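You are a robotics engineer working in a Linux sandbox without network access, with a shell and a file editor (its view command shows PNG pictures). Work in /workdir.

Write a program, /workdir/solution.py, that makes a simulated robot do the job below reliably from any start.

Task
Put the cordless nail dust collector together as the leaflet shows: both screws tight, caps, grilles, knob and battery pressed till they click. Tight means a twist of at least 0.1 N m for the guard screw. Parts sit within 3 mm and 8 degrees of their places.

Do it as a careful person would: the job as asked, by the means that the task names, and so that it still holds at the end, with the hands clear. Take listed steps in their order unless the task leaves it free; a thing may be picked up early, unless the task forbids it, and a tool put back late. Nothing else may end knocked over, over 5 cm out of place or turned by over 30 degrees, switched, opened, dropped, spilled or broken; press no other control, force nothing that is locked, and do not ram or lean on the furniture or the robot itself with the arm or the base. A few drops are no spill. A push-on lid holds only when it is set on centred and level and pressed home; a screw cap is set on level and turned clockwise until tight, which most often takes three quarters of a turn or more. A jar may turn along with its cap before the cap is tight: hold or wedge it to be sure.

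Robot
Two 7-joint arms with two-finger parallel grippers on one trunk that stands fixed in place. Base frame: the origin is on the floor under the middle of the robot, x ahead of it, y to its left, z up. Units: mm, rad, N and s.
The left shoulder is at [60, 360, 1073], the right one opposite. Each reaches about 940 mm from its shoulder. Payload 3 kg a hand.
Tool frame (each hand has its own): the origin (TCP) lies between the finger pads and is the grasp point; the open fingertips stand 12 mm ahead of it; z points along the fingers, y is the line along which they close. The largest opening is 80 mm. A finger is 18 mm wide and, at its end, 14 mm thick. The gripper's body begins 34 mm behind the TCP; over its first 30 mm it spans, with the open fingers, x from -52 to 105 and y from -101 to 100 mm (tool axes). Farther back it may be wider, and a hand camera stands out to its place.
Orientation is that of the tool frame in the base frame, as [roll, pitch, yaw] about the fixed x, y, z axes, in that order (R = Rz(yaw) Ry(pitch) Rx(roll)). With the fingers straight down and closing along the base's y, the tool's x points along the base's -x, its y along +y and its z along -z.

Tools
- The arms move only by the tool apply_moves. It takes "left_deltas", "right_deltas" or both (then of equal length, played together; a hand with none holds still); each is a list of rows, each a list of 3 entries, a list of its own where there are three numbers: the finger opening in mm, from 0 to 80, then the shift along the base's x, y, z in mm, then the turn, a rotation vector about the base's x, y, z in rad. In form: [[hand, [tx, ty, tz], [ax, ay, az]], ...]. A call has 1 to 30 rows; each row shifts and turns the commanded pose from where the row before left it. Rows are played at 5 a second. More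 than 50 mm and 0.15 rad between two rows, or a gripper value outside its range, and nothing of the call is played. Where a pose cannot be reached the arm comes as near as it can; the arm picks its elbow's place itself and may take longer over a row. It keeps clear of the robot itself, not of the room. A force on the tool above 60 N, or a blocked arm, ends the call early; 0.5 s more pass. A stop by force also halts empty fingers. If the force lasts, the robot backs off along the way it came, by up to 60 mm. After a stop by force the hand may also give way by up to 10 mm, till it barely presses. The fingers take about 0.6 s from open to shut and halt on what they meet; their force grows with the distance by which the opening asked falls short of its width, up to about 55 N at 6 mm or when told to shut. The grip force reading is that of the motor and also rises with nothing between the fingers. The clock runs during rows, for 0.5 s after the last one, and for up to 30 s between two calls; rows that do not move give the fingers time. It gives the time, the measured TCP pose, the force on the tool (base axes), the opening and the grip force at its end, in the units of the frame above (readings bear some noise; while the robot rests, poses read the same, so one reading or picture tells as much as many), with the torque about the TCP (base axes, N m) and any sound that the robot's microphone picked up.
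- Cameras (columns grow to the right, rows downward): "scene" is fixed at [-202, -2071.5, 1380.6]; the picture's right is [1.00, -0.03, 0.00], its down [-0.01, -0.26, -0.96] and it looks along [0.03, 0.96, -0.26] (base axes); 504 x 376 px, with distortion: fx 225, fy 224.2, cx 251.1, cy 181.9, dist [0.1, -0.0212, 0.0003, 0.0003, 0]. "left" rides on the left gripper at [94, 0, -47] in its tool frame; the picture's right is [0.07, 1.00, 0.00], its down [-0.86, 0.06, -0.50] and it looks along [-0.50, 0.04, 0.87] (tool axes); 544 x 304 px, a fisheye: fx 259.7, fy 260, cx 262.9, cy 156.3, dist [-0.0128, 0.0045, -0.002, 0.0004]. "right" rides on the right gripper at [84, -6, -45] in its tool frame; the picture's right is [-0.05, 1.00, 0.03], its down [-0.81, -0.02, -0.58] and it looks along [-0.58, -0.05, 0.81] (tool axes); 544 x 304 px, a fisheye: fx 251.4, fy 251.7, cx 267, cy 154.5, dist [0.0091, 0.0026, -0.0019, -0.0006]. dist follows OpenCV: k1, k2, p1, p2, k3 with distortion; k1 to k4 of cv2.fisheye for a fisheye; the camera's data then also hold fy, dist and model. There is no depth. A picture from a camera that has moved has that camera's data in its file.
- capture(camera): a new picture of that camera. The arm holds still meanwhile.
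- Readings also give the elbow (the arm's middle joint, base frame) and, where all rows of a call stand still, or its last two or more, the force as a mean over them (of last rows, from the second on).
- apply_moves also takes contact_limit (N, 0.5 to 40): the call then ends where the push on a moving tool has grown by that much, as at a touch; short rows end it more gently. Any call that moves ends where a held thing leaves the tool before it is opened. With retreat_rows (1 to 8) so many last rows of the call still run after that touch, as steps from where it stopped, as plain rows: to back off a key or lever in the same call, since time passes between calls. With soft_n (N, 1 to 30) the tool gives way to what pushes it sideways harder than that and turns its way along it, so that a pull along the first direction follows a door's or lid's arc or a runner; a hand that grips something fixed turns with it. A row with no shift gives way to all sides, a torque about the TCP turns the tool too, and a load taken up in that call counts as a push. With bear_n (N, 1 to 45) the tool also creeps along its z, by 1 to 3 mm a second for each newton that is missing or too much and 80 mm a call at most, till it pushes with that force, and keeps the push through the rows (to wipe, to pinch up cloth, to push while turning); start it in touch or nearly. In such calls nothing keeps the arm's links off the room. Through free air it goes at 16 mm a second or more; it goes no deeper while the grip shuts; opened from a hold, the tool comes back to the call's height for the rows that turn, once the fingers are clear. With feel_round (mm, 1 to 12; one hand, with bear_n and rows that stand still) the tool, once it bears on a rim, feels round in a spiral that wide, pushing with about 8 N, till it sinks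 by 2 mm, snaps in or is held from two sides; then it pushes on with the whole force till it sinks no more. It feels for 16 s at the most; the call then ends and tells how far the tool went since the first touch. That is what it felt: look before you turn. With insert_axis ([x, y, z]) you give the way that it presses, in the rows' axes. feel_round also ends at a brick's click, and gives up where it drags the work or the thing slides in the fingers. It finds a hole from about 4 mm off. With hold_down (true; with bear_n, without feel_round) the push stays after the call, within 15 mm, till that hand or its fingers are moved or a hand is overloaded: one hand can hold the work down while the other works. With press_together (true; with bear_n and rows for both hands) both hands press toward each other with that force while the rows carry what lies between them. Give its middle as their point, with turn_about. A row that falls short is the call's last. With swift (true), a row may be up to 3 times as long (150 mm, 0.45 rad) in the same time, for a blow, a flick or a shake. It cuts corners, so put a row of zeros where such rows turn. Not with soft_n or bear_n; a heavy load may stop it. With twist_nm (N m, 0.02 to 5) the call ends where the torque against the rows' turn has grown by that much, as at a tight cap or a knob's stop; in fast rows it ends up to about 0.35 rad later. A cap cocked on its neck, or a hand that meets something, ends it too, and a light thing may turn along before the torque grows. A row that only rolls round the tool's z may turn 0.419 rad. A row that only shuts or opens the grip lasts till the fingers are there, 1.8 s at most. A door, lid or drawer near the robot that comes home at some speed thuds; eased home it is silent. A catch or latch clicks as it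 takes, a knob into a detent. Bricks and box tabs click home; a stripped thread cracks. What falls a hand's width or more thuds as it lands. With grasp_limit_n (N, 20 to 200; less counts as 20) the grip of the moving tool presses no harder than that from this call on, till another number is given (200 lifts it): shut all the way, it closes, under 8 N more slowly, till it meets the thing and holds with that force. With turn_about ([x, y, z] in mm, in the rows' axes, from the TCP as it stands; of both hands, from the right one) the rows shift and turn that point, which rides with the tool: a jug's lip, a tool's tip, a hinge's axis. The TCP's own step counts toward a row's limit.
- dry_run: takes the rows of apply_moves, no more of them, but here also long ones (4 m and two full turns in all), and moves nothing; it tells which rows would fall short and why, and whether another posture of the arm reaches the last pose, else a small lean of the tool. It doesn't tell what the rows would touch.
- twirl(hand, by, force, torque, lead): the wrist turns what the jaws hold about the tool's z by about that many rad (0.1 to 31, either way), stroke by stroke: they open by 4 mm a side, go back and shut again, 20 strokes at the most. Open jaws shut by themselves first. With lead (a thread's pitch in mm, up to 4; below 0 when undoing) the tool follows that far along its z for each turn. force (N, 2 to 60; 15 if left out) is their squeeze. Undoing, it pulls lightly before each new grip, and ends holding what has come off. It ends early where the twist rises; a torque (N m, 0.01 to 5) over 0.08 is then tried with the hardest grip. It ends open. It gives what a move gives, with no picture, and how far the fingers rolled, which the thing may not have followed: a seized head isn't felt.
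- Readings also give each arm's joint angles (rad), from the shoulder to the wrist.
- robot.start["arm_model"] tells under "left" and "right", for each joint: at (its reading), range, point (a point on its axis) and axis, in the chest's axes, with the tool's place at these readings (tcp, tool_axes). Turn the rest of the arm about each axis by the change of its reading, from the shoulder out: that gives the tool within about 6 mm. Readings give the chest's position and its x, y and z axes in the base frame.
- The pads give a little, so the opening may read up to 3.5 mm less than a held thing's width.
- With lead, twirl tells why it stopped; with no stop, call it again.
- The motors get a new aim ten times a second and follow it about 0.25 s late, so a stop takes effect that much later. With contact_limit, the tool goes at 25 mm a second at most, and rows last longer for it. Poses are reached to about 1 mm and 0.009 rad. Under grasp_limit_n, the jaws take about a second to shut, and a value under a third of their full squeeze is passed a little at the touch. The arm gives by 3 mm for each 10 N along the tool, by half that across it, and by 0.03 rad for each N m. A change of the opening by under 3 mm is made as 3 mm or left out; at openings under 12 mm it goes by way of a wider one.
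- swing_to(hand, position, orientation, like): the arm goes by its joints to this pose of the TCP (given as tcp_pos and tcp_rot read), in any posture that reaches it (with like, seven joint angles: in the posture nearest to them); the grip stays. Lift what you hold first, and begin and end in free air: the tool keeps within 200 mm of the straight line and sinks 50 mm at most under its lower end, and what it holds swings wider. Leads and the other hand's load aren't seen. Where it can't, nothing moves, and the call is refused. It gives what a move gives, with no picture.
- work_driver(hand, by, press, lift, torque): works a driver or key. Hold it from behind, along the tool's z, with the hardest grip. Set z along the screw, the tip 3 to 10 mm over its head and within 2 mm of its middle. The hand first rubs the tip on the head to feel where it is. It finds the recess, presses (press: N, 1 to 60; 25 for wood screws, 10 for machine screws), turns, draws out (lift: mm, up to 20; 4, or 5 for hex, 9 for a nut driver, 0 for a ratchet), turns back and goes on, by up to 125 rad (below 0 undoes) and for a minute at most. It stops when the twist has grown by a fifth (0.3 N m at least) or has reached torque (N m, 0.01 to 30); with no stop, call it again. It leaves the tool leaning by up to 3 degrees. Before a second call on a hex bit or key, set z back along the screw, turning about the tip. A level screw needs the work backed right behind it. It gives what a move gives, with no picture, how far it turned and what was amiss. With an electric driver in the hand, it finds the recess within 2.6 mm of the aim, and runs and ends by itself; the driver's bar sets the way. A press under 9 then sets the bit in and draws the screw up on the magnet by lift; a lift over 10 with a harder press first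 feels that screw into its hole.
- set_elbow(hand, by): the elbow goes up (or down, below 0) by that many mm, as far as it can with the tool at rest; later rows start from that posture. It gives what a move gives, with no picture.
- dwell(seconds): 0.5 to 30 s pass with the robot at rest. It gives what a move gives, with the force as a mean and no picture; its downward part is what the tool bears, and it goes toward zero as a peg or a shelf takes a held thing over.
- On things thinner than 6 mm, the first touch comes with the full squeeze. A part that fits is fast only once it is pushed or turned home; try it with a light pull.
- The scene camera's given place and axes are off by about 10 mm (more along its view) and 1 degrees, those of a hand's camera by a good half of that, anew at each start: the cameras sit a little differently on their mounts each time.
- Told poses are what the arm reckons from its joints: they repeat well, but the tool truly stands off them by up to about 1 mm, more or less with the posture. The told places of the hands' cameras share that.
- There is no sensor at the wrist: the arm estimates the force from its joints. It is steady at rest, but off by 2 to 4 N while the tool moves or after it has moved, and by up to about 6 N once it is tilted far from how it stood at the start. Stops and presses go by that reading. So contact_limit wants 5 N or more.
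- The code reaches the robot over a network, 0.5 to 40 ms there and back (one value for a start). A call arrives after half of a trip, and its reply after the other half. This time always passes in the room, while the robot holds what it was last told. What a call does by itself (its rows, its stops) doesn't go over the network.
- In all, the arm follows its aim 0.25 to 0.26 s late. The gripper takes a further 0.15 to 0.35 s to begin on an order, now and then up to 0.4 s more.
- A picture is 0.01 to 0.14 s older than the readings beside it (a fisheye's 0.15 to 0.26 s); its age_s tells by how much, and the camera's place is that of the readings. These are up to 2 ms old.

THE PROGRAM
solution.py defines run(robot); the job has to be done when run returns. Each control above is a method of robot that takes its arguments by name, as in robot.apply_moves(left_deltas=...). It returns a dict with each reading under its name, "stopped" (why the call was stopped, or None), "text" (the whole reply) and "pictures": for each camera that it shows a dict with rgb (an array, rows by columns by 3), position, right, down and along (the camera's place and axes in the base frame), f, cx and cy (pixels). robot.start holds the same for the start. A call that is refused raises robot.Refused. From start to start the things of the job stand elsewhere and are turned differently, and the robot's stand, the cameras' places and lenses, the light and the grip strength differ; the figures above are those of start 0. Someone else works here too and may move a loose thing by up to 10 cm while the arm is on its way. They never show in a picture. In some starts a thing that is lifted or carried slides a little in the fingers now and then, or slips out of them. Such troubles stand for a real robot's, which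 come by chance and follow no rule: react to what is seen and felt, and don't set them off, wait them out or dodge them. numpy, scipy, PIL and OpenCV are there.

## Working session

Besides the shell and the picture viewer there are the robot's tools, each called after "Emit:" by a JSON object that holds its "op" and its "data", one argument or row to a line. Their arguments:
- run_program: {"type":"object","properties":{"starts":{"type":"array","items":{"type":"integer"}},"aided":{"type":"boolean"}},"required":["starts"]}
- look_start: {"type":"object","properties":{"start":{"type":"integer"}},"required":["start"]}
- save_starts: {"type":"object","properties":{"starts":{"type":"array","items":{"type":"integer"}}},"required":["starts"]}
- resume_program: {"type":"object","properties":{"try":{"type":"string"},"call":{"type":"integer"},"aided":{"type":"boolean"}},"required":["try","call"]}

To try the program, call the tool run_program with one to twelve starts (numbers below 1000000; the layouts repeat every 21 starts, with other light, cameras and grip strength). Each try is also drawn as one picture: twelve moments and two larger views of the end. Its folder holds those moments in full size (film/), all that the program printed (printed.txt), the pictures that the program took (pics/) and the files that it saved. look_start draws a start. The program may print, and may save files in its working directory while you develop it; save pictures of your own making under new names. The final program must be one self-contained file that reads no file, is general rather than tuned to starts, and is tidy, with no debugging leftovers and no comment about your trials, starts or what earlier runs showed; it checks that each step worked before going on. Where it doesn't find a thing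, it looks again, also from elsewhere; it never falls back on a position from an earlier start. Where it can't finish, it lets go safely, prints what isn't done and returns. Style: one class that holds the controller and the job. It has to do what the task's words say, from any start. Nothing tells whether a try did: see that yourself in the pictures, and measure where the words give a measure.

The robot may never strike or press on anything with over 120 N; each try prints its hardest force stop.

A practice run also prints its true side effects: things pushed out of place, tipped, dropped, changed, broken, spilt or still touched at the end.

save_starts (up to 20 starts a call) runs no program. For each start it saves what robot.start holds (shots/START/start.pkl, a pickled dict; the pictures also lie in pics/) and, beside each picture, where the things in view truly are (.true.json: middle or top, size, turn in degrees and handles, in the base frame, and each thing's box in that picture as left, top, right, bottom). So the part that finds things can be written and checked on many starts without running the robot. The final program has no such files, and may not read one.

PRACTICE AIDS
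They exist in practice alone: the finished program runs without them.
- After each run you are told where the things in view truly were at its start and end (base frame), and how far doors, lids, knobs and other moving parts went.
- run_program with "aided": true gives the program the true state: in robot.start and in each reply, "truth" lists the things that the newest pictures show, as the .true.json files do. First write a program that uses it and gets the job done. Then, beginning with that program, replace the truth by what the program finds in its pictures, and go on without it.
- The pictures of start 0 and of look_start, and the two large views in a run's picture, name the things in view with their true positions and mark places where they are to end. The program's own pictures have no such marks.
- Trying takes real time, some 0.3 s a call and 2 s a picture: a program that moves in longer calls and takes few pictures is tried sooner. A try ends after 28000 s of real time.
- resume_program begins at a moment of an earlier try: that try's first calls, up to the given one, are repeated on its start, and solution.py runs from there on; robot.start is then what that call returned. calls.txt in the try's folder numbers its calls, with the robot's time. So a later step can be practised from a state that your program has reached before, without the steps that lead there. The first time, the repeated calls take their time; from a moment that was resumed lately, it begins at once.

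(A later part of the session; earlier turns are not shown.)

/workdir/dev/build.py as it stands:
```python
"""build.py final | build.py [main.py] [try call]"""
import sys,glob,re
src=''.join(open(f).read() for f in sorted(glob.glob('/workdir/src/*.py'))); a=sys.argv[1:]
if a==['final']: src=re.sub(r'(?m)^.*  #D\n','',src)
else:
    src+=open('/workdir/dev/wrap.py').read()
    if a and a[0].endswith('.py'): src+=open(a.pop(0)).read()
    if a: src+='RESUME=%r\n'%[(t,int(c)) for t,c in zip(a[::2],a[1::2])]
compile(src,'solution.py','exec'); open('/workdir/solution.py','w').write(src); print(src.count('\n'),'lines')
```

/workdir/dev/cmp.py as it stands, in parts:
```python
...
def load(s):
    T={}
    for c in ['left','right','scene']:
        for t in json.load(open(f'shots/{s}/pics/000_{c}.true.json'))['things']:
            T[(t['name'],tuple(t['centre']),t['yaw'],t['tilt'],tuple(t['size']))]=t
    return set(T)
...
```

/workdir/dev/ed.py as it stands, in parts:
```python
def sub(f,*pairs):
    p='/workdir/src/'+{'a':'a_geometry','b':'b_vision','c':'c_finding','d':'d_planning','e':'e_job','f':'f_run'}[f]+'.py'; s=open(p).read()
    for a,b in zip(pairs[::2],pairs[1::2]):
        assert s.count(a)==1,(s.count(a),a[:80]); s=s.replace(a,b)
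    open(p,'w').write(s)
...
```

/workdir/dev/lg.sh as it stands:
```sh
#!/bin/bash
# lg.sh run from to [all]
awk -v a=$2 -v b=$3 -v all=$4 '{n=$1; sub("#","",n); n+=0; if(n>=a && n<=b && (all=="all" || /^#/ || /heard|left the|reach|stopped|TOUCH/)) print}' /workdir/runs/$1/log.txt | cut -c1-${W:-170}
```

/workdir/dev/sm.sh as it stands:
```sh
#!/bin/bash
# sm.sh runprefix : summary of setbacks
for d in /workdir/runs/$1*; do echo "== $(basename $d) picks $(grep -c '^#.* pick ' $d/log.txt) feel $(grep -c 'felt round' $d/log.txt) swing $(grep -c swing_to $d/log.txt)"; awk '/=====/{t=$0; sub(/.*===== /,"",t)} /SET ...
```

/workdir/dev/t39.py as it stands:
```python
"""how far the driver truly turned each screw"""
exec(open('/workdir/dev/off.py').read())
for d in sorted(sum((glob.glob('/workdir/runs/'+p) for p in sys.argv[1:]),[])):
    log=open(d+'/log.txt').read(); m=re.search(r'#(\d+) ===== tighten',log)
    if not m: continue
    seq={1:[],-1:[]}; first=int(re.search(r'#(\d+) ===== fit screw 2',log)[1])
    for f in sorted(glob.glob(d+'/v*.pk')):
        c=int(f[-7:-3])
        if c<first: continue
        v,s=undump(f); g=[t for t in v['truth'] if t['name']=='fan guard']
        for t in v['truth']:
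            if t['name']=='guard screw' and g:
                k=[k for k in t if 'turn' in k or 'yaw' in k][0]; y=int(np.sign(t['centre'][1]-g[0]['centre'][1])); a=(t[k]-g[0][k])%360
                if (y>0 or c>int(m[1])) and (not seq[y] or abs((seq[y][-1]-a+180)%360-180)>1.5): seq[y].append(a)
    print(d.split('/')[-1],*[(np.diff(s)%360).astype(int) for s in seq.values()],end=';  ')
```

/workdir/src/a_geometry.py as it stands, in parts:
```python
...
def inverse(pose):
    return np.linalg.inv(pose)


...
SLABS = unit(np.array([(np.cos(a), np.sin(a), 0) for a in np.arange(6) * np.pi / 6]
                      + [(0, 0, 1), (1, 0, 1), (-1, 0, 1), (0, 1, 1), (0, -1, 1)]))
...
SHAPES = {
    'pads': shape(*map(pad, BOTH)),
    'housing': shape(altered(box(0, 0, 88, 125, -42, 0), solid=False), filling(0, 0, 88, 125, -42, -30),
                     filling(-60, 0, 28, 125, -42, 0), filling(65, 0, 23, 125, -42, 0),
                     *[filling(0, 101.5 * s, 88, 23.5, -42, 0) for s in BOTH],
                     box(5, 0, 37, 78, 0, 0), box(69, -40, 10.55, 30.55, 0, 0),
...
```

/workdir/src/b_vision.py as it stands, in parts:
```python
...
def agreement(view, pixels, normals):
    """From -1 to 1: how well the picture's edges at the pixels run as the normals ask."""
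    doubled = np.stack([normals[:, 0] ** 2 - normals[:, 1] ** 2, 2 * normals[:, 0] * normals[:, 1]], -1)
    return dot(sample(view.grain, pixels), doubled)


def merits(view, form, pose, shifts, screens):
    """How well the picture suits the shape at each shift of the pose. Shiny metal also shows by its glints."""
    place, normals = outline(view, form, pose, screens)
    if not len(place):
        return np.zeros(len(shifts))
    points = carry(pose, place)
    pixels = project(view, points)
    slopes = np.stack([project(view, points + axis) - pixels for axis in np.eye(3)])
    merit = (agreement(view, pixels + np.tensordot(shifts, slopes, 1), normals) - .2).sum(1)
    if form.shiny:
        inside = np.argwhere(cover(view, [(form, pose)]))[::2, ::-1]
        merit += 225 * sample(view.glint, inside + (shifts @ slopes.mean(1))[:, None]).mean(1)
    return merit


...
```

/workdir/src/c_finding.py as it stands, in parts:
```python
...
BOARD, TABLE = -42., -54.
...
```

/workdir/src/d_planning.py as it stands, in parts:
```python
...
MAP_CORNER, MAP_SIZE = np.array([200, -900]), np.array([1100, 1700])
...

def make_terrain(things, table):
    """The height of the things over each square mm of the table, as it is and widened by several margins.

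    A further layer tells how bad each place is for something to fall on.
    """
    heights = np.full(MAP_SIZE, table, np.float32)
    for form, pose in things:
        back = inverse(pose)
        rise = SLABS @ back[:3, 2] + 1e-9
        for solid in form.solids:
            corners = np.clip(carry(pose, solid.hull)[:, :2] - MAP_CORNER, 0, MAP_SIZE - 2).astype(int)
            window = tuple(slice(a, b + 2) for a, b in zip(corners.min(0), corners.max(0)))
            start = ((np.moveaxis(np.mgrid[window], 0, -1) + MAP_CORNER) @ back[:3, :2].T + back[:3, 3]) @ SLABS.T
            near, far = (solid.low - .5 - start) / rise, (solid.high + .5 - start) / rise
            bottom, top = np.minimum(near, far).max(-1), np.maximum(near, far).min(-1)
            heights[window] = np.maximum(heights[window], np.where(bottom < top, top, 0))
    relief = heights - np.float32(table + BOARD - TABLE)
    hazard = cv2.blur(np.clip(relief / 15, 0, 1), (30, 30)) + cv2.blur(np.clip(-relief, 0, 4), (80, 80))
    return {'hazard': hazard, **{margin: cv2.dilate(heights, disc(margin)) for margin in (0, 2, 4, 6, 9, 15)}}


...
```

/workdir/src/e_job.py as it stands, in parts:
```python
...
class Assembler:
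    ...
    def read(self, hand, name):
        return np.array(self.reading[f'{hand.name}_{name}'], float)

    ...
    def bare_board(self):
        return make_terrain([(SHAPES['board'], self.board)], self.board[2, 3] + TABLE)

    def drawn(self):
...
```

```bash
cd /workdir && cat dev/ed.py && python3 - <<'E'
exec(open('/workdir/dev/ed.py').read())
sub('b', """    merit = (agreement(view, pixels + np.tensordot(shifts, slopes, 1), normals) - .2).sum(1)
""", """    merit = np.concatenate([(agreement(view, pixels + np.tensordot(batch, slopes, 1), normals) - .2).sum(1)
                            for batch in np.array_split(shifts, len(shifts) // 1000 + 1)])
""")
sub('d', '''def make_terrain(things, table):
    """The height of the things over each square mm of the table, as it is and widened by several margins.

    A further layer tells how bad each place is for something to fall on.
    """
    heights = np.full(MAP_SIZE, table, np.float32)
    for form, pose in things:
        back = inverse(pose)
        rise = SLABS @ back[:3, 2] + 1e-9
''', '''def height_map(things, table):
    """The height of the things over each square mm of the table."""
    heights = np.full(MAP_SIZE, table, np.float32)
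    for form, pose in things:
        back = inverse(pose)
''', '''            start = ((np.moveaxis(np.mgrid[window], 0, -1) + MAP_CORNER) @ back[:3, :2].T + back[:3, 3]) @ SLABS.T
            near, far = (solid.low - .5 - start) / rise, (solid.high + .5 - start) / rise
            bottom, top = np.minimum(near, far).max(-1), np.maximum(near, far).min(-1)
            heights[window] = np.maximum(heights[window], np.where(bottom < top, top, 0))
''', '''            ground = (np.moveaxis(np.mgrid[window], 0, -1) + MAP_CORNER) @ back[:3, :2].T + back[:3, 3]
            bottom, top = -np.inf, np.inf
            for slab, *limits in zip(SLABS, solid.low - .5, solid.high + .5):
                near, far = np.subtract.outer(limits, ground @ slab) / (slab @ back[:3, 2] + 1e-9)
                bottom, top = np.maximum(bottom, np.minimum(near, far)), np.minimum(top, np.maximum(near, far))
            heights[window] = np.maximum(heights[window], np.where(bottom < top, top, 0))
    return heights


def make_terrain(things, table):
    """The things' height map, as it is and widened by several margins.

    A further layer tells how bad each place is for something to fall on.
    """
    heights = height_map(things, table)
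''')
sub('e', """        return make_terrain([(SHAPES['board'], self.board)], self.board[2, 3] + TABLE)
""", """        return {0: height_map([(SHAPES['board'], self.board)], self.board[2, 3] + TABLE)}
""")
E
grep -n "bare_board" src/*.py
(python3 dev/t62.py 056_start72 /tmp/r1.npy & T=1 python3 dev/t62.py 056_start72 /tmp/r1t.npy | tail -1; wait); python3 -c "
import numpy as np; a,b=np.load('/tmp/r0.npy'),np.load('/tmp/r1.npy'); print(a.shape,b.shape,abs(a-b).max())"
```

```text
def sub(f,*pairs):
    p='/workdir/src/'+{'a':'a_geometry','b':'b_vision','c':'c_finding','d':'d_planning','e':'e_job','f':'f_run'}[f]+'.py'; s=open(p).read()
    for a,b in zip(pairs[::2],pairs[1::2]):
        assert s.count(a)==1,(s.count(a),a[:80]); s=s.replace(a,b)
    open(p,'w').write(s)
def method(f,name,new):
    """replace a whole def (function or method)"""
    import re
    p='/workdir/src/'+{'a':'a_geometry','b':'b_vision','c':'c_finding','d':'d_planning','e':'e_job','f':'f_run'}[f]+'.py'; s=open(p).read()
    m=re.search(r'(?m)^( *)def %s\(.*\n((\1 +.*\n)|\n(?=\n*\1 +\S))*'%name,s); assert m,name
    open(p,'w').write(s[:m.start()]+new.lstrip('\n')+s[m.end():] if new else s[:m.start()]+s[m.end():].lstrip('\n'))
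src/e_job.py:197:    def bare_board(self):
src/e_job.py:293:        fit = examine(kind, views, self.board, things, self.bare_board(), spot, 9 if kind.small else 20)
src/e_job.py:321:        spots, terrain = [] if kind.form.shiny else former + self.spots_below(kind, views, 6 if kind.small else 2), self.bare_board()
base (112, 135)
views (166, 166)
calib (178, 194)
stock (272, 315) 15
plan (283, 315) 126s
{}
{'sweep': (23, 132), 'find_housing': (17, 64), 'calibrate': (23, 70), 'find_leaflet': (3, 50), 'cue': (12, 160), 'likely_spots': (69, 169), 'lies': (8, 135), 'examine': (9, 135), 'make_terrain': (64, 184), 'strain': (11, 141), 'viewpoints': (29, 149), 'crowding': (21, 134), 'appraise': (26, 134), 'holds': (52, 134), 'relays': (9, 81), 'flight': (33, 101)}
(288, 4, 4) (288, 4, 4) 0.0
```

```bash
cd /workdir && python3 dev/t24.py 1 6 2>&1 | cut -c1-300 && python3 dev/build.py && python3 -c "import solution"
```

```text
1 21s scrL10(0,0)> [-90] scrR12(0,0)> d1 d2 filR5(10,10)> batR10(0,0)> batR6(45,45)> [89]
6 15s resR4(0,0)> [-90] scrR7(0,74) d1 d1 filR4(0,0)> batR7(45,38)> [89]
2147 lines
```

Emit:
{"op": "run_program", "data": {
  "starts": [83,80,84,85,86,87,88,89],
  "aided": true
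}}

```text
start 83: the program ran to its end; ended at 2098 s after 1060 calls; force stops 1, the hardest at 60 N; side effects: none; picture: runs/060_start83/film.png
truly, at the start (base frame, mm): fan guard middle [846.0, 268.0, 749.0], turned -95.0 degrees; fan wheel middle [721.0, 360.0, 746.0], turned 143.0 degrees; filter cartridge middle [861.0, -244.0, 747.0], turned -84.0 degrees; fan wheel middle [672.0, 190.0, 746.0], turned 52.0 degrees; filter cartridge middle [847.0, -346.0, 747.0], turned 42.0 degrees; wrist rest middle [609.0, 49.0, 754.0], turned 86.0 degrees; hub cap middle [560.0, 42.0, 730.0], turned -137.0 degrees; filter grille middle [832.0, -479.0, 743.0], turned 142.0 degrees; hub cap middle [531.0, 248.0, 730.0], turned 80.0 degrees; guard screw middle [551.0, -28.0, 729.0], turned -169.0 degrees; filter grille middle [728.0, -453.0, 743.0], turned 162.0 degrees; speed knob middle [876.0, -120.0, 745.0], turned -24.0 degrees; battery pack middle [736.0, -344.0, 747.0], turned -78.0 degrees; dust collector housing middle [746.0, -53.0, 764.0], turned -87.0 degrees; dust collector board middle [741.0, -53.0, 739.0], turned -87.0 degrees; cross screwdriver middle [642.0, -349.0, 752.0], turned -87.0 degrees
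truly, at the end (base frame, mm): fan guard middle [754.0, -53.0, 791.0], turned -86.0 degrees; filter cartridge middle [751.0, -12.0, 793.0], turned -86.0 degrees; filter cartridge middle [756.0, -94.0, 793.0], turned 94.0 degrees; wrist rest middle [682.0, -58.0, 787.0], turned 94.0 degrees; guard screw middle [747.0, 41.0, 780.0], turned 104.0 degrees; filter grille middle [756.0, -94.0, 801.0], turned 94.0 degrees; guard screw middle [759.0, -147.0, 780.0], turned 84.0 degrees; filter grille middle [751.0, -12.0, 801.0], turned 94.0 degrees; speed knob middle [812.0, 21.0, 788.0], turned -126.0 degrees; battery pack middle [819.0, -89.0, 778.0], turned 94.0 degrees; cross screwdriver middle [648.0, -351.0, 752.0], turned -82.0 degrees
sim 2098 real 3033 cpu 489 calls 1060 rss 323

start 80: the program ran to its end; ended at 1927 s after 1165 calls; force stops 0; side effects: none; picture: runs/060_start80/film.png
truly, at the start (base frame, mm): fan guard middle [867.0, 241.0, 742.0], turned 106.0 degrees; fan wheel middle [754.0, 279.0, 739.0], turned 116.0 degrees; filter cartridge middle [784.0, -362.0, 740.0], turned 165.0 degrees; fan wheel middle [826.0, 51.0, 739.0], turned -95.0 degrees; filter cartridge middle [780.0, -482.0, 740.0], turned -135.0 degrees; wrist rest middle [689.0, 117.0, 748.0], turned -145.0 degrees; hub cap middle [595.0, -55.0, 735.0], turned -76.0 degrees; guard screw middle [583.0, -253.0, 734.0], turned 133.0 degrees; filter grille middle [755.0, -581.0, 735.0], turned -62.0 degrees; hub cap middle [592.0, -146.0, 735.0], turned -131.0 degrees; guard screw middle [701.0, -496.0, 734.0], turned 130.0 degrees; filter grille middle [656.0, -562.0, 735.0], turned -111.0 degrees; speed knob middle [641.0, -391.0, 738.0], turned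 117.0 degrees; battery pack middle [700.0, -436.0, 740.0], turned 53.0 degrees; cross screwdriver middle [590.0, -423.0, 745.0], turned -96.0 degrees; dust collector housing middle [740.0, -147.0, 756.0], turned -96.0 degrees
truly, at the end (base frame, mm): fan guard middle [745.0, -149.0, 784.0], turned 84.0 degrees; filter cartridge middle [750.0, -109.0, 786.0], turned -96.0 degrees; filter cartridge middle [741.0, -190.0, 786.0], turned -96.0 degrees; wrist rest middle [673.0, -142.0, 779.0], turned -96.0 degrees; guard screw middle [734.0, -243.0, 772.0], turned -115.0 degrees; filter grille middle [741.0, -190.0, 794.0], turned -96.0 degrees; guard screw middle [755.0, -56.0, 772.0], turned 110.0 degrees; filter grille middle [750.0, -109.0, 794.0], turned -97.0 degrees; speed knob middle [816.0, -87.0, 781.0], turned 147.0 degrees; battery pack middle [804.0, -196.0, 771.0], turned 83.0 degrees; cross screwdriver middle [593.0, -425.0, 745.0], turned -96.0 degrees
sim 1927 real 3303 cpu 342 calls 1165 rss 327

start 84: the program ran to its end; ended at 1768 s after 976 calls; force stops 0; side effects: none; picture: runs/060_start84/film.png
truly, at the start (base frame, mm): fan guard middle [845.0, 90.0, 743.0], turned -101.0 degrees; fan wheel middle [699.0, 218.0, 740.0], turned 81.0 degrees; filter cartridge middle [784.0, -404.0, 741.0], turned -28.0 degrees; fan wheel middle [740.0, 46.0, 740.0], turned 20.0 degrees; filter cartridge middle [692.0, -511.0, 741.0], turned 131.0 degrees; wrist rest middle [567.0, 172.0, 736.0], turned -102.0 degrees; hub cap middle [604.0, 52.0, 736.0], turned 11.0 degrees; filter grille middle [790.0, -662.0, 735.0], turned -99.0 degrees; hub cap middle [590.0, -63.0, 736.0], turned 50.0 degrees; guard screw middle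 [776.0, -599.0, 735.0], turned -29.0 degrees; filter grille middle [693.0, -635.0, 736.0], turned -125.0 degrees; speed knob middle [760.0, -548.0, 739.0], turned 26.0 degrees; battery pack middle [573.0, -247.0, 741.0], turned 74.0 degrees; cross screwdriver middle [589.0, -491.0, 746.0], turned -94.0 degrees; dust collector housing middle [730.0, -211.0, 757.0], turned -94.0 degrees; dust collector board middle [725.0, -210.0, 733.0], turned -94.0 degrees
truly, at the end (base frame, mm): fan guard middle [733.0, -212.0, 785.0], turned 85.0 degrees; filter cartridge middle [730.0, -253.0, 787.0], turned 86.0 degrees; filter cartridge middle [736.0, -170.0, 787.0], turned -95.0 degrees; wrist rest middle [662.0, -206.0, 780.0], turned 85.0 degrees; guard screw middle [740.0, -118.0, 773.0], turned 71.0 degrees; filter grille middle [730.0, -253.0, 795.0], turned -95.0 degrees; guard screw middle [725.0, -306.0, 773.0], turned -129.0 degrees; filter grille middle [736.0, -170.0, 795.0], turned -94.0 degrees; speed knob middle [802.0, -147.0, 782.0], turned 66.0 degrees; battery pack middle [793.0, -257.0, 772.0], turned -94.0 degrees; cross screwdriver middle [589.0, -493.0, 746.0], turned -95.0 degrees; dust collector housing middle [728.0, -212.0, 757.0], turned -95.0 degrees; dust collector board middle [725.0, -210.0, 733.0], turned -94.0 degrees
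sim 1768 real 2879 cpu 330 calls 976 rss 327

start 85: the program ran to its end; ended at 1554 s after 838 calls; force stops 0; side effects: none; picture: runs/060_start85/film.png
truly, at the start (base frame, mm): fan guard middle [860.0, 271.0, 750.0], turned -123.0 degrees; fan wheel middle [556.0, 253.0, 747.0], turned 111.0 degrees; filter cartridge middle [757.0, -220.0, 748.0], turned -153.0 degrees; fan wheel middle [683.0, 238.0, 747.0], turned -47.0 degrees; filter cartridge middle [855.0, -329.0, 748.0], turned -129.0 degrees; wrist rest middle [607.0, 134.0, 755.0], turned -14.0 degrees; hub cap middle [846.0, 79.0, 743.0], turned -95.0 degrees; guard screw middle [602.0, -141.0, 743.0], turned -53.0 degrees; filter grille middle [824.0, -488.0, 742.0], turned -156.0 degrees; hub cap middle [692.0, 327.0, 743.0], turned 121.0 degrees; guard screw middle [525.0, -63.0, 730.0], turned -61.0 degrees; filter grille middle [700.0, -453.0, 744.0], turned 2.0 degrees; speed knob middle [668.0, -312.0, 746.0], turned -41.0 degrees; battery pack middle [841.0, -163.0, 748.0], turned -99.0 degrees; cross screwdriver middle [600.0, -332.0, 754.0], turned -89.0 degrees; dust collector housing middle [717.0, -41.0, 765.0], turned -89.0 degrees
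truly, at the end (base frame, mm): fan guard middle [726.0, -40.0, 792.0], turned -89.0 degrees; filter cartridge middle [726.0, -82.0, 794.0], turned -89.0 degrees; filter cartridge middle [725.0, 0.0, 794.0], turned -89.0 degrees; wrist rest middle [654.0, -41.0, 788.0], turned -89.0 degrees; guard screw middle [727.0, -134.0, 781.0], turned -83.0 degrees; filter grille middle [726.0, -82.0, 803.0], turned 91.0 degrees; guard screw middle [725.0, 54.0, 781.0], turned -153.0 degrees; filter grille middle [725.0, 0.0, 803.0], turned -89.0 degrees; speed knob middle [789.0, 30.0, 789.0], turned -83.0 degrees; battery pack middle [790.0, -80.0, 779.0], turned 91.0 degrees; cross screwdriver middle [605.0, -333.0, 754.0], turned -89.0 degrees
sim 1554 real 2366 cpu 293 calls 838 rss 323

start 86: the program ran to its end; ended at 1325 s after 767 calls; force stops 0; side effects: none; picture: runs/060_start86/film.png
truly, at the start (base frame, mm): fan guard middle [912.0, 234.0, 745.0], turned 89.0 degrees; fan wheel middle [752.0, 214.0, 742.0], turned -79.0 degrees; filter cartridge middle [805.0, -314.0, 742.0], turned 156.0 degrees; fan wheel middle [593.0, 6.0, 742.0], turned -178.0 degrees; filter cartridge middle [790.0, -474.0, 742.0], turned 145.0 degrees; wrist rest middle [683.0, 131.0, 751.0], turned -172.0 degrees; hub cap middle [564.0, -121.0, 726.0], turned -45.0 degrees; guard screw middle [872.0, -425.0, 737.0], turned -56.0 degrees; filter grille middle [835.0, -567.0, 738.0], turned 40.0 degrees; hub cap middle [847.0, 227.0, 738.0], turned -51.0 degrees; guard screw middle [647.0, -272.0, 737.0], turned -160.0 degrees; filter grille middle [662.0, -511.0, 738.0], turned 46.0 degrees; speed knob middle [570.0, -257.0, 741.0], turned -154.0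 degrees; battery pack middle [709.0, -409.0, 756.0], turned 40.0 degrees; dust collector housing middle [747.0, -127.0, 759.0], turned -96.0 degrees; cross screwdriver middle [598.0, -403.0, 748.0], turned -96.0 degrees
truly, at the end (base frame, mm): fan guard middle [751.0, -125.0, 787.0], turned 85.0 degrees; filter cartridge middle [747.0, -166.0, 788.0], turned -95.0 degrees; filter cartridge middle [754.0, -84.0, 788.0], turned -95.0 degrees; wrist rest middle [679.0, -119.0, 782.0], turned 85.0 degrees; guard screw middle [759.0, -32.0, 775.0], turned 95.0 degrees; filter grille middle [754.0, -84.0, 797.0], turned 85.0 degrees; guard screw middle [742.0, -219.0, 775.0], turned -80.0 degrees; filter grille middle [747.0, -166.0, 797.0], turned 85.0 degrees; speed knob middle [820.0, -61.0, 784.0], turned -129.0 degrees; battery pack middle [811.0, -171.0, 774.0], turned -95.0 degrees; cross screwdriver middle [604.0, -404.0, 748.0], turned -95.0 degrees
sim 1325 real 2121 cpu 212 calls 767 rss 330

start 87: the program ran to its end; ended at 1416 s after 842 calls; force stops 0; side effects: none; picture: runs/060_start87/film.png
truly, at the start (base frame, mm): fan guard middle [829.0, 135.0, 749.0], turned 89.0 degrees; fan wheel middle [708.0, 255.0, 746.0], turned -27.0 degrees; filter cartridge middle [816.0, -457.0, 747.0], turned -66.0 degrees; fan wheel middle [731.0, 170.0, 746.0], turned 7.0 degrees; filter cartridge middle [670.0, -454.0, 747.0], turned -174.0 degrees; wrist rest middle [623.0, 182.0, 756.0], turned 125.0 degrees; hub cap middle [582.0, 73.0, 742.0], turned -62.0 degrees; filter grille middle [888.0, -542.0, 743.0], turned -93.0 degrees; hub cap middle [635.0, -303.0, 742.0], turned -128.0 degrees; guard screw middle [583.0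, -81.0, 742.0], turned -7.0 degrees; filter grille middle [808.0, -337.0, 743.0], turned -125.0 degrees; speed knob middle [583.0, -50.0, 745.0], turned -144.0 degrees; battery pack middle [588.0, -261.0, 747.0], turned 166.0 degrees; dust collector housing middle [731.0, -144.0, 764.0], turned -90.0 degrees; cross screwdriver middle [611.0, -434.0, 753.0], turned -90.0 degrees; dust collector board middle [726.0, -144.0, 739.0], turned -90.0 degrees
truly, at the end (base frame, mm): fan guard middle [739.0, -147.0, 791.0], turned 90.0 degrees; filter cartridge middle [738.0, -188.0, 793.0], turned -90.0 degrees; filter cartridge middle [739.0, -106.0, 793.0], turned -91.0 degrees; wrist rest middle [666.0, -146.0, 787.0], turned 90.0 degrees; guard screw middle [738.0, -53.0, 780.0], turned -3.0 degrees; filter grille middle [738.0, -188.0, 802.0], turned -90.0 degrees; guard screw middle [738.0, -241.0, 780.0], turned -141.0 degrees; filter grille middle [739.0, -106.0, 802.0], turned -90.0 degrees; speed knob middle [802.0, -77.0, 788.0], turned -112.0 degrees; battery pack middle [802.0, -187.0, 778.0], turned -90.0 degrees; cross screwdriver middle [615.0, -435.0, 753.0], turned -90.0 degrees
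sim 1416 real 2310 cpu 171 calls 842 rss 316

start 88: the program ran to its end; ended at 1472 s after 898 calls; force stops 1, the hardest at 60 N; side effects: none; picture: runs/060_start88/film.png
truly, at the start (base frame, mm): fan guard middle [859.0, 193.0, 751.0], turned -69.0 degrees; fan wheel middle [659.0, 290.0, 748.0], turned 146.0 degrees; filter cartridge middle [841.0, -332.0, 749.0], turned 27.0 degrees; fan wheel middle [577.0, 27.0, 748.0], turned -9.0 degrees; filter cartridge middle [821.0, -425.0, 749.0], turned 81.0 degrees; wrist rest middle [583.0, 198.0, 756.0], turned 80.0 degrees; hub cap middle [575.0, -86.0, 744.0], turned -113.0 degrees; guard screw middle [676.0, -452.0, 744.0], turned -76.0 degrees; filter grille middle [839.0, -522.0, 745.0], turned 163.0 degrees; hub cap middle [728.0, 240.0, 744.0], turned 120.0 degrees; guard screw middle [673.0, -415.0, 744.0], turned -62.0 degrees; filter grille middle [647.0, -557.0, 745.0], turned 18.0 degrees; speed knob middle [882.0, -39.0, 747.0], turned 137.0 degrees; battery pack middle [726.0, -435.0, 749.0], turned -102.0 degrees; dust collector housing middle [733.0, -132.0, 766.0], turned -92.0 degrees; dust collector board middle [728.0, -132.0, 741.0], turned -92.0 degrees
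truly, at the end (base frame, mm): fan guard middle [740.0, -133.0, 793.0], turned -92.0 degrees; filter cartridge middle [742.0, -92.0, 795.0], turned 88.0 degrees; filter cartridge middle [739.0, -173.0, 795.0], turned 88.0 degrees; wrist rest middle [668.0, -130.0, 789.0], turned 88.0 degrees; guard screw middle [736.0, -227.0, 782.0], turned -106.0 degrees; filter grille middle [742.0, -92.0, 804.0], turned 88.0 degrees; guard screw middle [743.0, -39.0, 782.0], turned 71.0 degrees; filter grille middle [739.0, -173.0, 804.0], turned -92.0 degrees; speed knob middle [806.0, -65.0, 790.0], turned -5.0 degrees; battery pack middle [802.0, -175.0, 780.0], turned -92.0 degrees; cross screwdriver middle [603.0, -420.0, 755.0], turned -93.0 degrees
sim 1472 real 2408 cpu 187 calls 898 rss 323

start 89: the program ran to its end; ended at 1463 s after 855 calls; force stops 0; side effects: none; picture: runs/060_start89/film.png
truly, at the start (base frame, mm): fan guard middle [858.0, 258.0, 752.0], turned -177.0 degrees; fan wheel middle [678.0, 312.0, 749.0], turned -41.0 degrees; filter cartridge middle [851.0, -279.0, 750.0], turned -143.0 degrees; fan wheel middle [721.0, 169.0, 749.0], turned -64.0 degrees; filter cartridge middle [884.0, -379.0, 750.0], turned -143.0 degrees; wrist rest middle [609.0, 205.0, 759.0], turned 128.0 degrees; hub cap middle [781.0, 90.0, 745.0], turned 175.0 degrees; filter grille middle [902.0, -491.0, 746.0], turned 89.0 degrees; hub cap middle [550.0, 219.0, 745.0], turned -138.0 degrees; filter grille middle [775.0, -459.0, 746.0], turned -37.0 degrees; speed knob middle [614.0, -189.0, 748.0], turned 161.0 degrees; battery pack middle [772.0, -341.0, 750.0], turned 138.0 degrees; dust collector housing middle [745.0, -82.0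, 767.0], turned -85.0 degrees; cross screwdriver middle [651.0, -381.0, 756.0], turned -85.0 degrees; dust collector board middle [740.0, -82.0, 742.0], turned -85.0 degrees
truly, at the end (base frame, mm): fan guard middle [751.0, -81.0, 794.0], turned -84.0 degrees; filter cartridge middle [747.0, -41.0, 796.0], turned -84.0 degrees; filter cartridge middle [754.0, -122.0, 796.0], turned -85.0 degrees; wrist rest middle [679.0, -88.0, 790.0], turned 96.0 degrees; guard screw middle [759.0, -175.0, 783.0], turned -105.0 degrees; filter grille middle [754.0, -122.0, 805.0], turned 95.0 degrees; guard screw middle [741.0, 12.0, 783.0], turned 65.0 degrees; filter grille middle [747.0, -41.0, 805.0], turned -84.0 degrees; speed knob middle [807.0, -6.0, 791.0], turned 178.0 degrees; battery pack middle [818.0, -115.0, 782.0], turned 96.0 degrees; cross screwdriver middle [655.0, -382.0, 756.0], turned -85.0 degrees
sim 1463 real 2431 cpu 234 calls 855 rss 326
```

```bash
cd /workdir && python3 dev/build.py final && cp solution.py dev/final_061.py; dev/sm.sh 060 | cut -c1-400; grep -n -B3 -A2 -E "above 60|over 60|60 N|force limit" runs/060_start8[38]/log.txt | cut -c1-260 | head -40
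```

```text
2046 lines
== 060_start80 picks 18 feel 2 swing 1
[tighten the screws] #600 SETBACK a screw does not come tight
== 060_start83 picks 23 feel 1 swing 1
[draw the board nearer] #54 SETBACK it slipped out of the fingers
[fit cap 1] #200 SETBACK the housing is not where it was
[fit cap 2] #261 SETBACK it lay out of reach
[fit screw 1] #379 SETBACK it slipped out of the fingers
[fit battery 1] #868 SETBACK it slipped out of the fingers
[push the board back] #1018 SETBACK the board does not slide
== 060_start84 picks 22 feel 3 swing 0
[fit filter 1] #661 SETBACK it slipped out of the fingers
== 060_start85 picks 20 feel 2 swing 1
[fit filter 2] #531 SETBACK it is no longer there
[fit grille 2] #634 SETBACK it slipped out of the fingers
== 060_start86 picks 18 feel 1 swing 0
== 060_start87 picks 19 feel 2 swing 0
== 060_start88 picks 19 feel 2 swing 0
== 060_start89 picks 19 feel 2 swing 0
[tighten the screws] #410 SETBACK it slipped out of the fingers
runs/060_start83/log.txt-1144-  1008 l n1 t1979/2896 [550.9 173.4 760.3] F [-15.  -1.  -0.] M0.12 w0.0/30 
runs/060_start83/log.txt-1145-  1009 l n1 t1980/2898 [562.2 174.3 760.3] F [-7.  1. 12.] M0.10 w0.0/30 
runs/060_start83/log.txt-1146-  1010 l n1 t1980/2901 [566.8 175.4 763.4] F [-1. -2. -0.] M-0.01 w0.0/30 
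runs/060_start83/log.txt:1147:  1011 l n1 t1981/2904 [569.8 173.8 760.6] F [ 0. -2. -0.] M0.16 w0.0/0 |stopped in row 1 (left hand): the force on the tool passed its limit at 60 N (the readings are from after the stop); the commanded pose is now the measured o
runs/060_start83/log.txt-1148-  1012 l n1 t1982/2906 [567.5 174.4 760.4] F [2. 0. 3.] M0.22 w0.0/0 
runs/060_start83/log.txt-1149-  1013 l n4 t1984/2908 [567.4 175.  809.3] F [ 0. -1.  0.] M0.09 w0.0/0 
--
runs/060_start88/log.txt-907-  795 r n1 t1322/2195 [ 710.4 -171.5  823.2] F [-1. -2. 22.] M0.04 w0.0/23 
runs/060_start88/log.txt-908-  796 r n1 t1322/2197 [ 710.3 -171.6  822.8] F [-2. -2. 28.] M0.04 w0.0/22 
runs/060_start88/log.txt-909-  797 r n1 t1323/2199 [ 710.  -171.5  822.1] F [-2. -1. 32.] M0.03 w0.0/23 
runs/060_start88/log.txt:910:  798 r n1 t1324/2201 [ 709.3 -170.9  816.2] F [-0.  1.  4.] M-0.06 w10.0/0 heard: snap||stopped in row 1 (right hand): the force on the tool passed its limit at 60 N (the readings are from after the stop); the commanded pose is no
runs/060_start88/log.txt-911-  799 r n1 t1325/2203 [ 712.9 -172.7  816.1] F [ 1. -0.  2.] M-0.02 w0.0/0 
runs/060_start88/log.txt-912-#799 pressed 0.29 ['snap'] from 15.89
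```

```bash
cd /workdir && cat dev/t38.py | head -20; python3 dev/t38.py 'runs/060_*' 2>&1 | cut -c1-300 | head -20; python3 dev/t39.py 'runs/060_*' 2>&1 | cut -c1-300 | head -20
```

```text
"""per task: sounds, press result"""
import re,sys,glob
for d in sorted(sum((glob.glob('/workdir/runs/'+p) for p in sys.argv[1:]),[])):
    T=open(d+'/log.txt').read().split('===== ')[1:]; out=[]
    for t in T:
        n=t.split('\n')[0]; s=re.findall(r'heard: ([^|\n]*)',t); p=re.findall(r'pressed (\S+)',t)
        if s or p: out.append('%s:%s%s%s'%(n.replace('fit ','')[:3],'F'*t.count('felt round'),'+'.join(x[:4].replace('snap','*') for x in s),','.join('%.1f'%float(x) for x in p)))
    print(d.split('start')[1],*out)
```

```bash
cd /workdir && python3 dev/t38.py '060_*' 2>&1 | cut -c1-300; python3 dev/t39.py '060_*' 2>&1 | cut -c1-400; W=170 dev/lg.sh 060_start83 985 1060 all | cut -c1-170
```

```text
80 cap:*-0.2 cap:*-0.2 gua:-0.2 fil:-0.7 fil:F-0.7 gri:*0.3 gri:*-0.3 bat:*-0.3 kno:F*-0.9 res:0.0
83 cap:*-0.6 cap:*-0.5 gua:-0.4 fil:-0.6 fil:-0.5 gri:*-0.7 gri:F*-0.5 bat:*-0.2 kno:*-0.8 res:-0.4
84 cap:F*-0.4 cap:F*-0.7 gua:-0.2 fil:-0.9 fil:-0.9 gri:F*-0.2 gri:*-0.1 bat:*-0.0 kno:*-1.0 res:-0.1
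85 cap:*-0.7 cap:*-0.1 gua:-0.3 fil:F-0.9 fil:-0.9 gri:F*-0.7 gri:*-0.9 bat:*-0.2 kno:*-0.9 res:-0.1
86 cap:*-0.3 cap:*-0.4 gua:-0.0 fil:-0.6 fil:-0.8 gri:*-0.6 gri:*-0.7 bat:*0.1 kno:F*-0.8 res:-0.1
87 cap:F*-0.2 cap:*0.1 gua:0.0 fil:-0.6 fil:-0.3 gri:*-0.1 gri:F*-0.1 bat:*0.5 kno:*-0.6 res:0.0
88 cap:*-0.0 cap:F*-0.0 gua:-0.1 fil:-0.6 fil:F-0.5 gri:*-0.5 gri:*-0.5 bat:*0.3 kno:*-0.7 res:0.1
89 cap:F*-0.8 cap:*-0.5 gua:-0.2 fil:-0.9 fil:-0.5 gri:*-0.6 gri:*-0.8 bat:*0.2 kno:F*-0.7 res:-0.2
060_start80 [336] [  2 351 349 355 358 357 358];  060_start83 [212 148 212 148 212 148 151 209 151 209 151 209 326] [324];  060_start84 [339] [348 354 352];  060_start85 [324] [324];  060_start86 [329] [328];  060_start87 [255 105 255 105 255 105 300] [344 333];  060_start88 [  9 351   9 351   9 351 342 350] [336 349];  060_start89 [323] [309];  
  985 l n1 t1952/2840 [562.  -62.8 815.1] F [-1. -0. 15.] M0.00 w0.0/30 
  986 l n1 t1953/2843 [562.  -62.8 815.1] F [-1.  2. 23.] M-0.01 w0.0/30 
  987 l n1 t1954/2845 [562.  -62.8 815.1] F [-1.  1. 26.] M0.00 w0.0/30 
  988 l n1 t1954/2847 [562.  -62.8 815.1] F [-2.  2. 31.] M0.01 w0.0/30 
  989 l n2 t1955/2851 [562.  -62.8 815.2] F [-1.  0.  0.] M0.01 w0.0/30 
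#989 pressed -0.37 [] from -0.27
  990 l n2 t1956/2852 [562.3 -62.9 845.1] F [-2. -1. -0.] M-0.10 w0.0/30 
#990 ===== push the board back
  991 l n18 t1960/2855 [473.  170.2 792.2] F [-0. -0. -1.] M0.07 w0.0/30 
  992 l n9 t1963/2856 [473.  170.  752.2] F [-1. -1. -1.] M0.04 w0.0/30 conta=8 
  993 r n12 t1966/2859 [ 566.  -310.3  792.4] F [1. 0. 2.] M0.08 w0.0/46 
  994 r n9 t1968/2860 [ 566.  -311.   752.5] F [ 2. -0.  1.] M0.14 w0.0/47 conta=8 
  995 l n1 t1969/2861 [479.4 169.8 752.5] F [ 0. -1. -0.] M0.02 w0.0/30 
  996 l n1 t1970/2862 [481.7 170.2 752.7] F [-12.  -0.   2.] M0.04 w0.0/30 
  997 l n1 t1971/2865 [488.4 169.7 753.7] F [-12.  -1.  -3.] M0.05 w0.0/30 
  998 l n1 t1972/2868 [488.5 169.7 753.7] F [-28.  -1.   2.] M0.09 w0.0/30 
  999 l n1 t1972/2871 [501.4 171.  756.6] F [-11.  -1.  -4.] M0.07 w0.0/31 
  1000 l n1 t1973/2873 [501.5 171.  756.8] F [-30.   0.  10.] M0.11 w0.0/30 
  1001 l n1 t1974/2876 [513.2 171.8 758.5] F [-12.  -2.  -2.] M0.16 w0.0/30 
  1002 l n1 t1974/2879 [513.3 171.7 757.7] F [-30.  -1.  13.] M0.19 w0.0/29 
  1003 l n1 t1975/2882 [521.6 171.4 757.9] F [-17.  -1.  -6.] M0.03 w0.0/30 
  1004 l n1 t1976/2885 [529.4 171.1 757.8] F [-17.  -2.   5.] M0.09 w0.0/30 
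  1005 l n1 t1977/2887 [529.6 171.1 757.6] F [-36.  -2.  11.] M0.09 w0.0/30 
  1006 l n1 t1978/2890 [541.  172.5 758.5] F [-14.  -1.  -5.] M0.12 w0.0/30 
  1007 l n1 t1978/2893 [541.1 172.3 758. ] F [-36.   2.  13.] M0.18 w0.0/29 
  1008 l n1 t1979/2896 [550.9 173.4 760.3] F [-15.  -1.  -0.] M0.12 w0.0/30 
  1009 l n1 t1980/2898 [562.2 174.3 760.3] F [-7.  1. 12.] M0.10 w0.0/30 
  1010 l n1 t1980/2901 [566.8 175.4 763.4] F [-1. -2. -0.] M-0.01 w0.0/30 
  1011 l n1 t1981/2904 [569.8 173.8 760.6] F [ 0. -2. -0.] M0.16 w0.0/0 |stopped in row 1 (left hand): the force on the tool passed its limit at 60 N (the readings are fr
  1012 l n1 t1982/2906 [567.5 174.4 760.4] F [2. 0. 3.] M0.22 w0.0/0 
  1013 l n4 t1984/2908 [567.4 175.  809.3] F [ 0. -1.  0.] M0.09 w0.0/0 
  1014 l n14 t1987/2910 [ 599.6  520.7 1009.1] F [-0. -1. -0.] M0.09 w0.0/0 
  1015 r n10 t1990/2912 [ 618.2 -130.9  938.9] F [ 1. -1.  1.] M0.08 w79.7/0 
  1017 r n7 t1992/2914 [612.3 -40.5 938.9] F [ 2. -0.  0.] M-0.03 w79.7/0 
#1018 housing 5 0.55 [-2.  -1.9  0.3  0.1  0.   0.3] housing@[711. -56. 764.] err[ 8.4 -0.3  0.2] t0/0
#1018 slid 85.15
#1018 SETBACK the board does not slide
  1019 r n14 t1996/2918 [ 636.8 -422.9  934.2] F [1. 0. 0.] M0.17 w79.7/0 
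  1021 r n10 t1999/2920 [ 621.6 -172.8  914.4] F [ 2. -1.  0.] M0.17 w79.7/0 
  1023 r n18 t2003/2924 [ 714.3 -110.8  909.1] F [2. 1. 1.] M0.02 w79.7/0 
  1025 r n16 t2007/2926 [ 798.1 -162.4  909.2] F [ 0.  2. -0.] M0.05 w79.7/0 
  1027 r n10 t2010/2929 [ 799.  -412.8  924.1] F [0. 2. 0.] M0.09 w79.7/0 
  1029 r n29 t2016/2933 [ 600.1 -519.7 1010. ] F [ 3.  2. -0.] M0.11 w79.7/0 
  1030 l n10 t2020/2936 [592.8 296.7 933.4] F [ 0. -1. -0.] M-0.09 w80.0/0 
  1032 l n10 t2022/2938 [608.6  46.9 914.1] F [-0.  2.  1.] M0.23 w80.0/0 
  1034 l n18 t2026/2941 [706.9  -4.3 908.9] F [-2.  0. -1.] M-0.05 w80.0/0 
  1036 l n16 t2030/2944 [784.7  56.7 909.6] F [ 1. -2. -2.] M0.09 w80.0/0 
  1038 l n10 t2033/2946 [755.7 306.4 924.8] F [-0. -3.  0.] M0.20 w80.0/0 
#1039 housing 5 0.49 [ 0.9  0.8 -0.4 -0.  -0.  -0.1] housing@[712. -56. 763.] err[ 9.3  0.5 -0.6] t0/0
#1039 housing 36 0.74 [-8.3  0.7 -0.4 -0.1  0.  -0.1] housing@[703. -56. 763.] err[ 0.  -0.2 -0.5] t0/0
#1039 board board@[698. -57. 739.] err[-0.4 -0.1  0.4] t0/0
#1039 find driver 0.71 0.70 0 driver@[ 603. -351.  747.] err[-0.8  4.  -4.6] t86/0
  1040 l n28 t2068/2995 [545.2 171.3 792.2] F [-1.  0. -1.] M0.08 w0.0/46 
  1041 l n9 t2070/2996 [545.2 171.  752.6] F [-0. -2.  0.] M0.15 w0.0/46 conta=8 
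  1042 r n12 t2074/2999 [ 644.5 -307.9  791.9] F [1. 1. 1.] M0.20 w0.0/34 
  1043 r n9 t2076/3000 [ 644.4 -308.1  752.6] F [1. 0. 2.] M0.13 w0.0/34 conta=8 
  1044 l n1 t2077/3001 [552.5 171.8 752.6] F [-0. -2. -2.] M-0.01 w0.0/45 
  1045 l n1 t2078/3002 [553.9 171.6 752.5] F [-12.  -2.   1.] M0.01 w0.0/46 
  1046 l n1 t2078/3005 [560.4 172.  753.2] F [-14.  -2.  -2.] M0.03 w0.0/46 
  1047 l n1 t2079/3008 [567.7 172.7 754. ] F [-16.  -2.  -1.] M0.13 w0.0/46 
  1048 l n1 t2080/3010 [574.1 172.7 754.5] F [-16.  -0.  -0.] M0.06 w0.0/46 
  1049 l n1 t2080/3013 [581.4 173.1 755. ] F [-14.  -3.   1.] M0.11 w0.0/46 
  1050 l n1 t2081/3016 [589.6 173.9 755.1] F [-10.  -0.   0.] M0.14 w0.0/46 
  1051 l n1 t2082/3018 [589.7 173.9 755.1] F [-30.   1.   6.] M0.11 w0.0/45 
  1052 l n1 t2083/3021 [600.  174.5 757.1] F [-13.  -1.  -6.] M0.02 w0.0/46 
  1053 l n1 t2084/3022 [596.2 173.9 757.4] F [ 0. -1. -1.] M-0.01 w0.0/45 
  1054 l n4 t2085/3023 [596.2 174.9 807. ] F [-1. -0.  1.] M0.02 w0.0/46 
  1055 l n14 t2088/3025 [ 599.7  520.1 1010. ] F [-1. -1.  0.] M0.08 w0.0/46 
  1056 r n10 t2092/3027 [ 655.2 -129.7  939.2] F [1. 0. 2.] M-0.01 w79.7/0 
  1058 r n7 t2094/3029 [648.4 -40.  939.5] F [ 2. -0. -1.] M-0.05 w79.7/0 
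#1059 housing 5 0.77 [-2.1 -0.6 -0.4  0.1 -0.1 -0.1] housing@[748. -54. 764.] err[ 0.1 -0.8 -0.5] t0/0
#1059 slid 47.24
#1059 ===== take the left hand away
#1059 ===== take the right hand away
  1060 r n16 t2098/3033 [ 600.1 -520.2 1010.5] F [2. 1. 0.] M0.20 w79.7/0 
```

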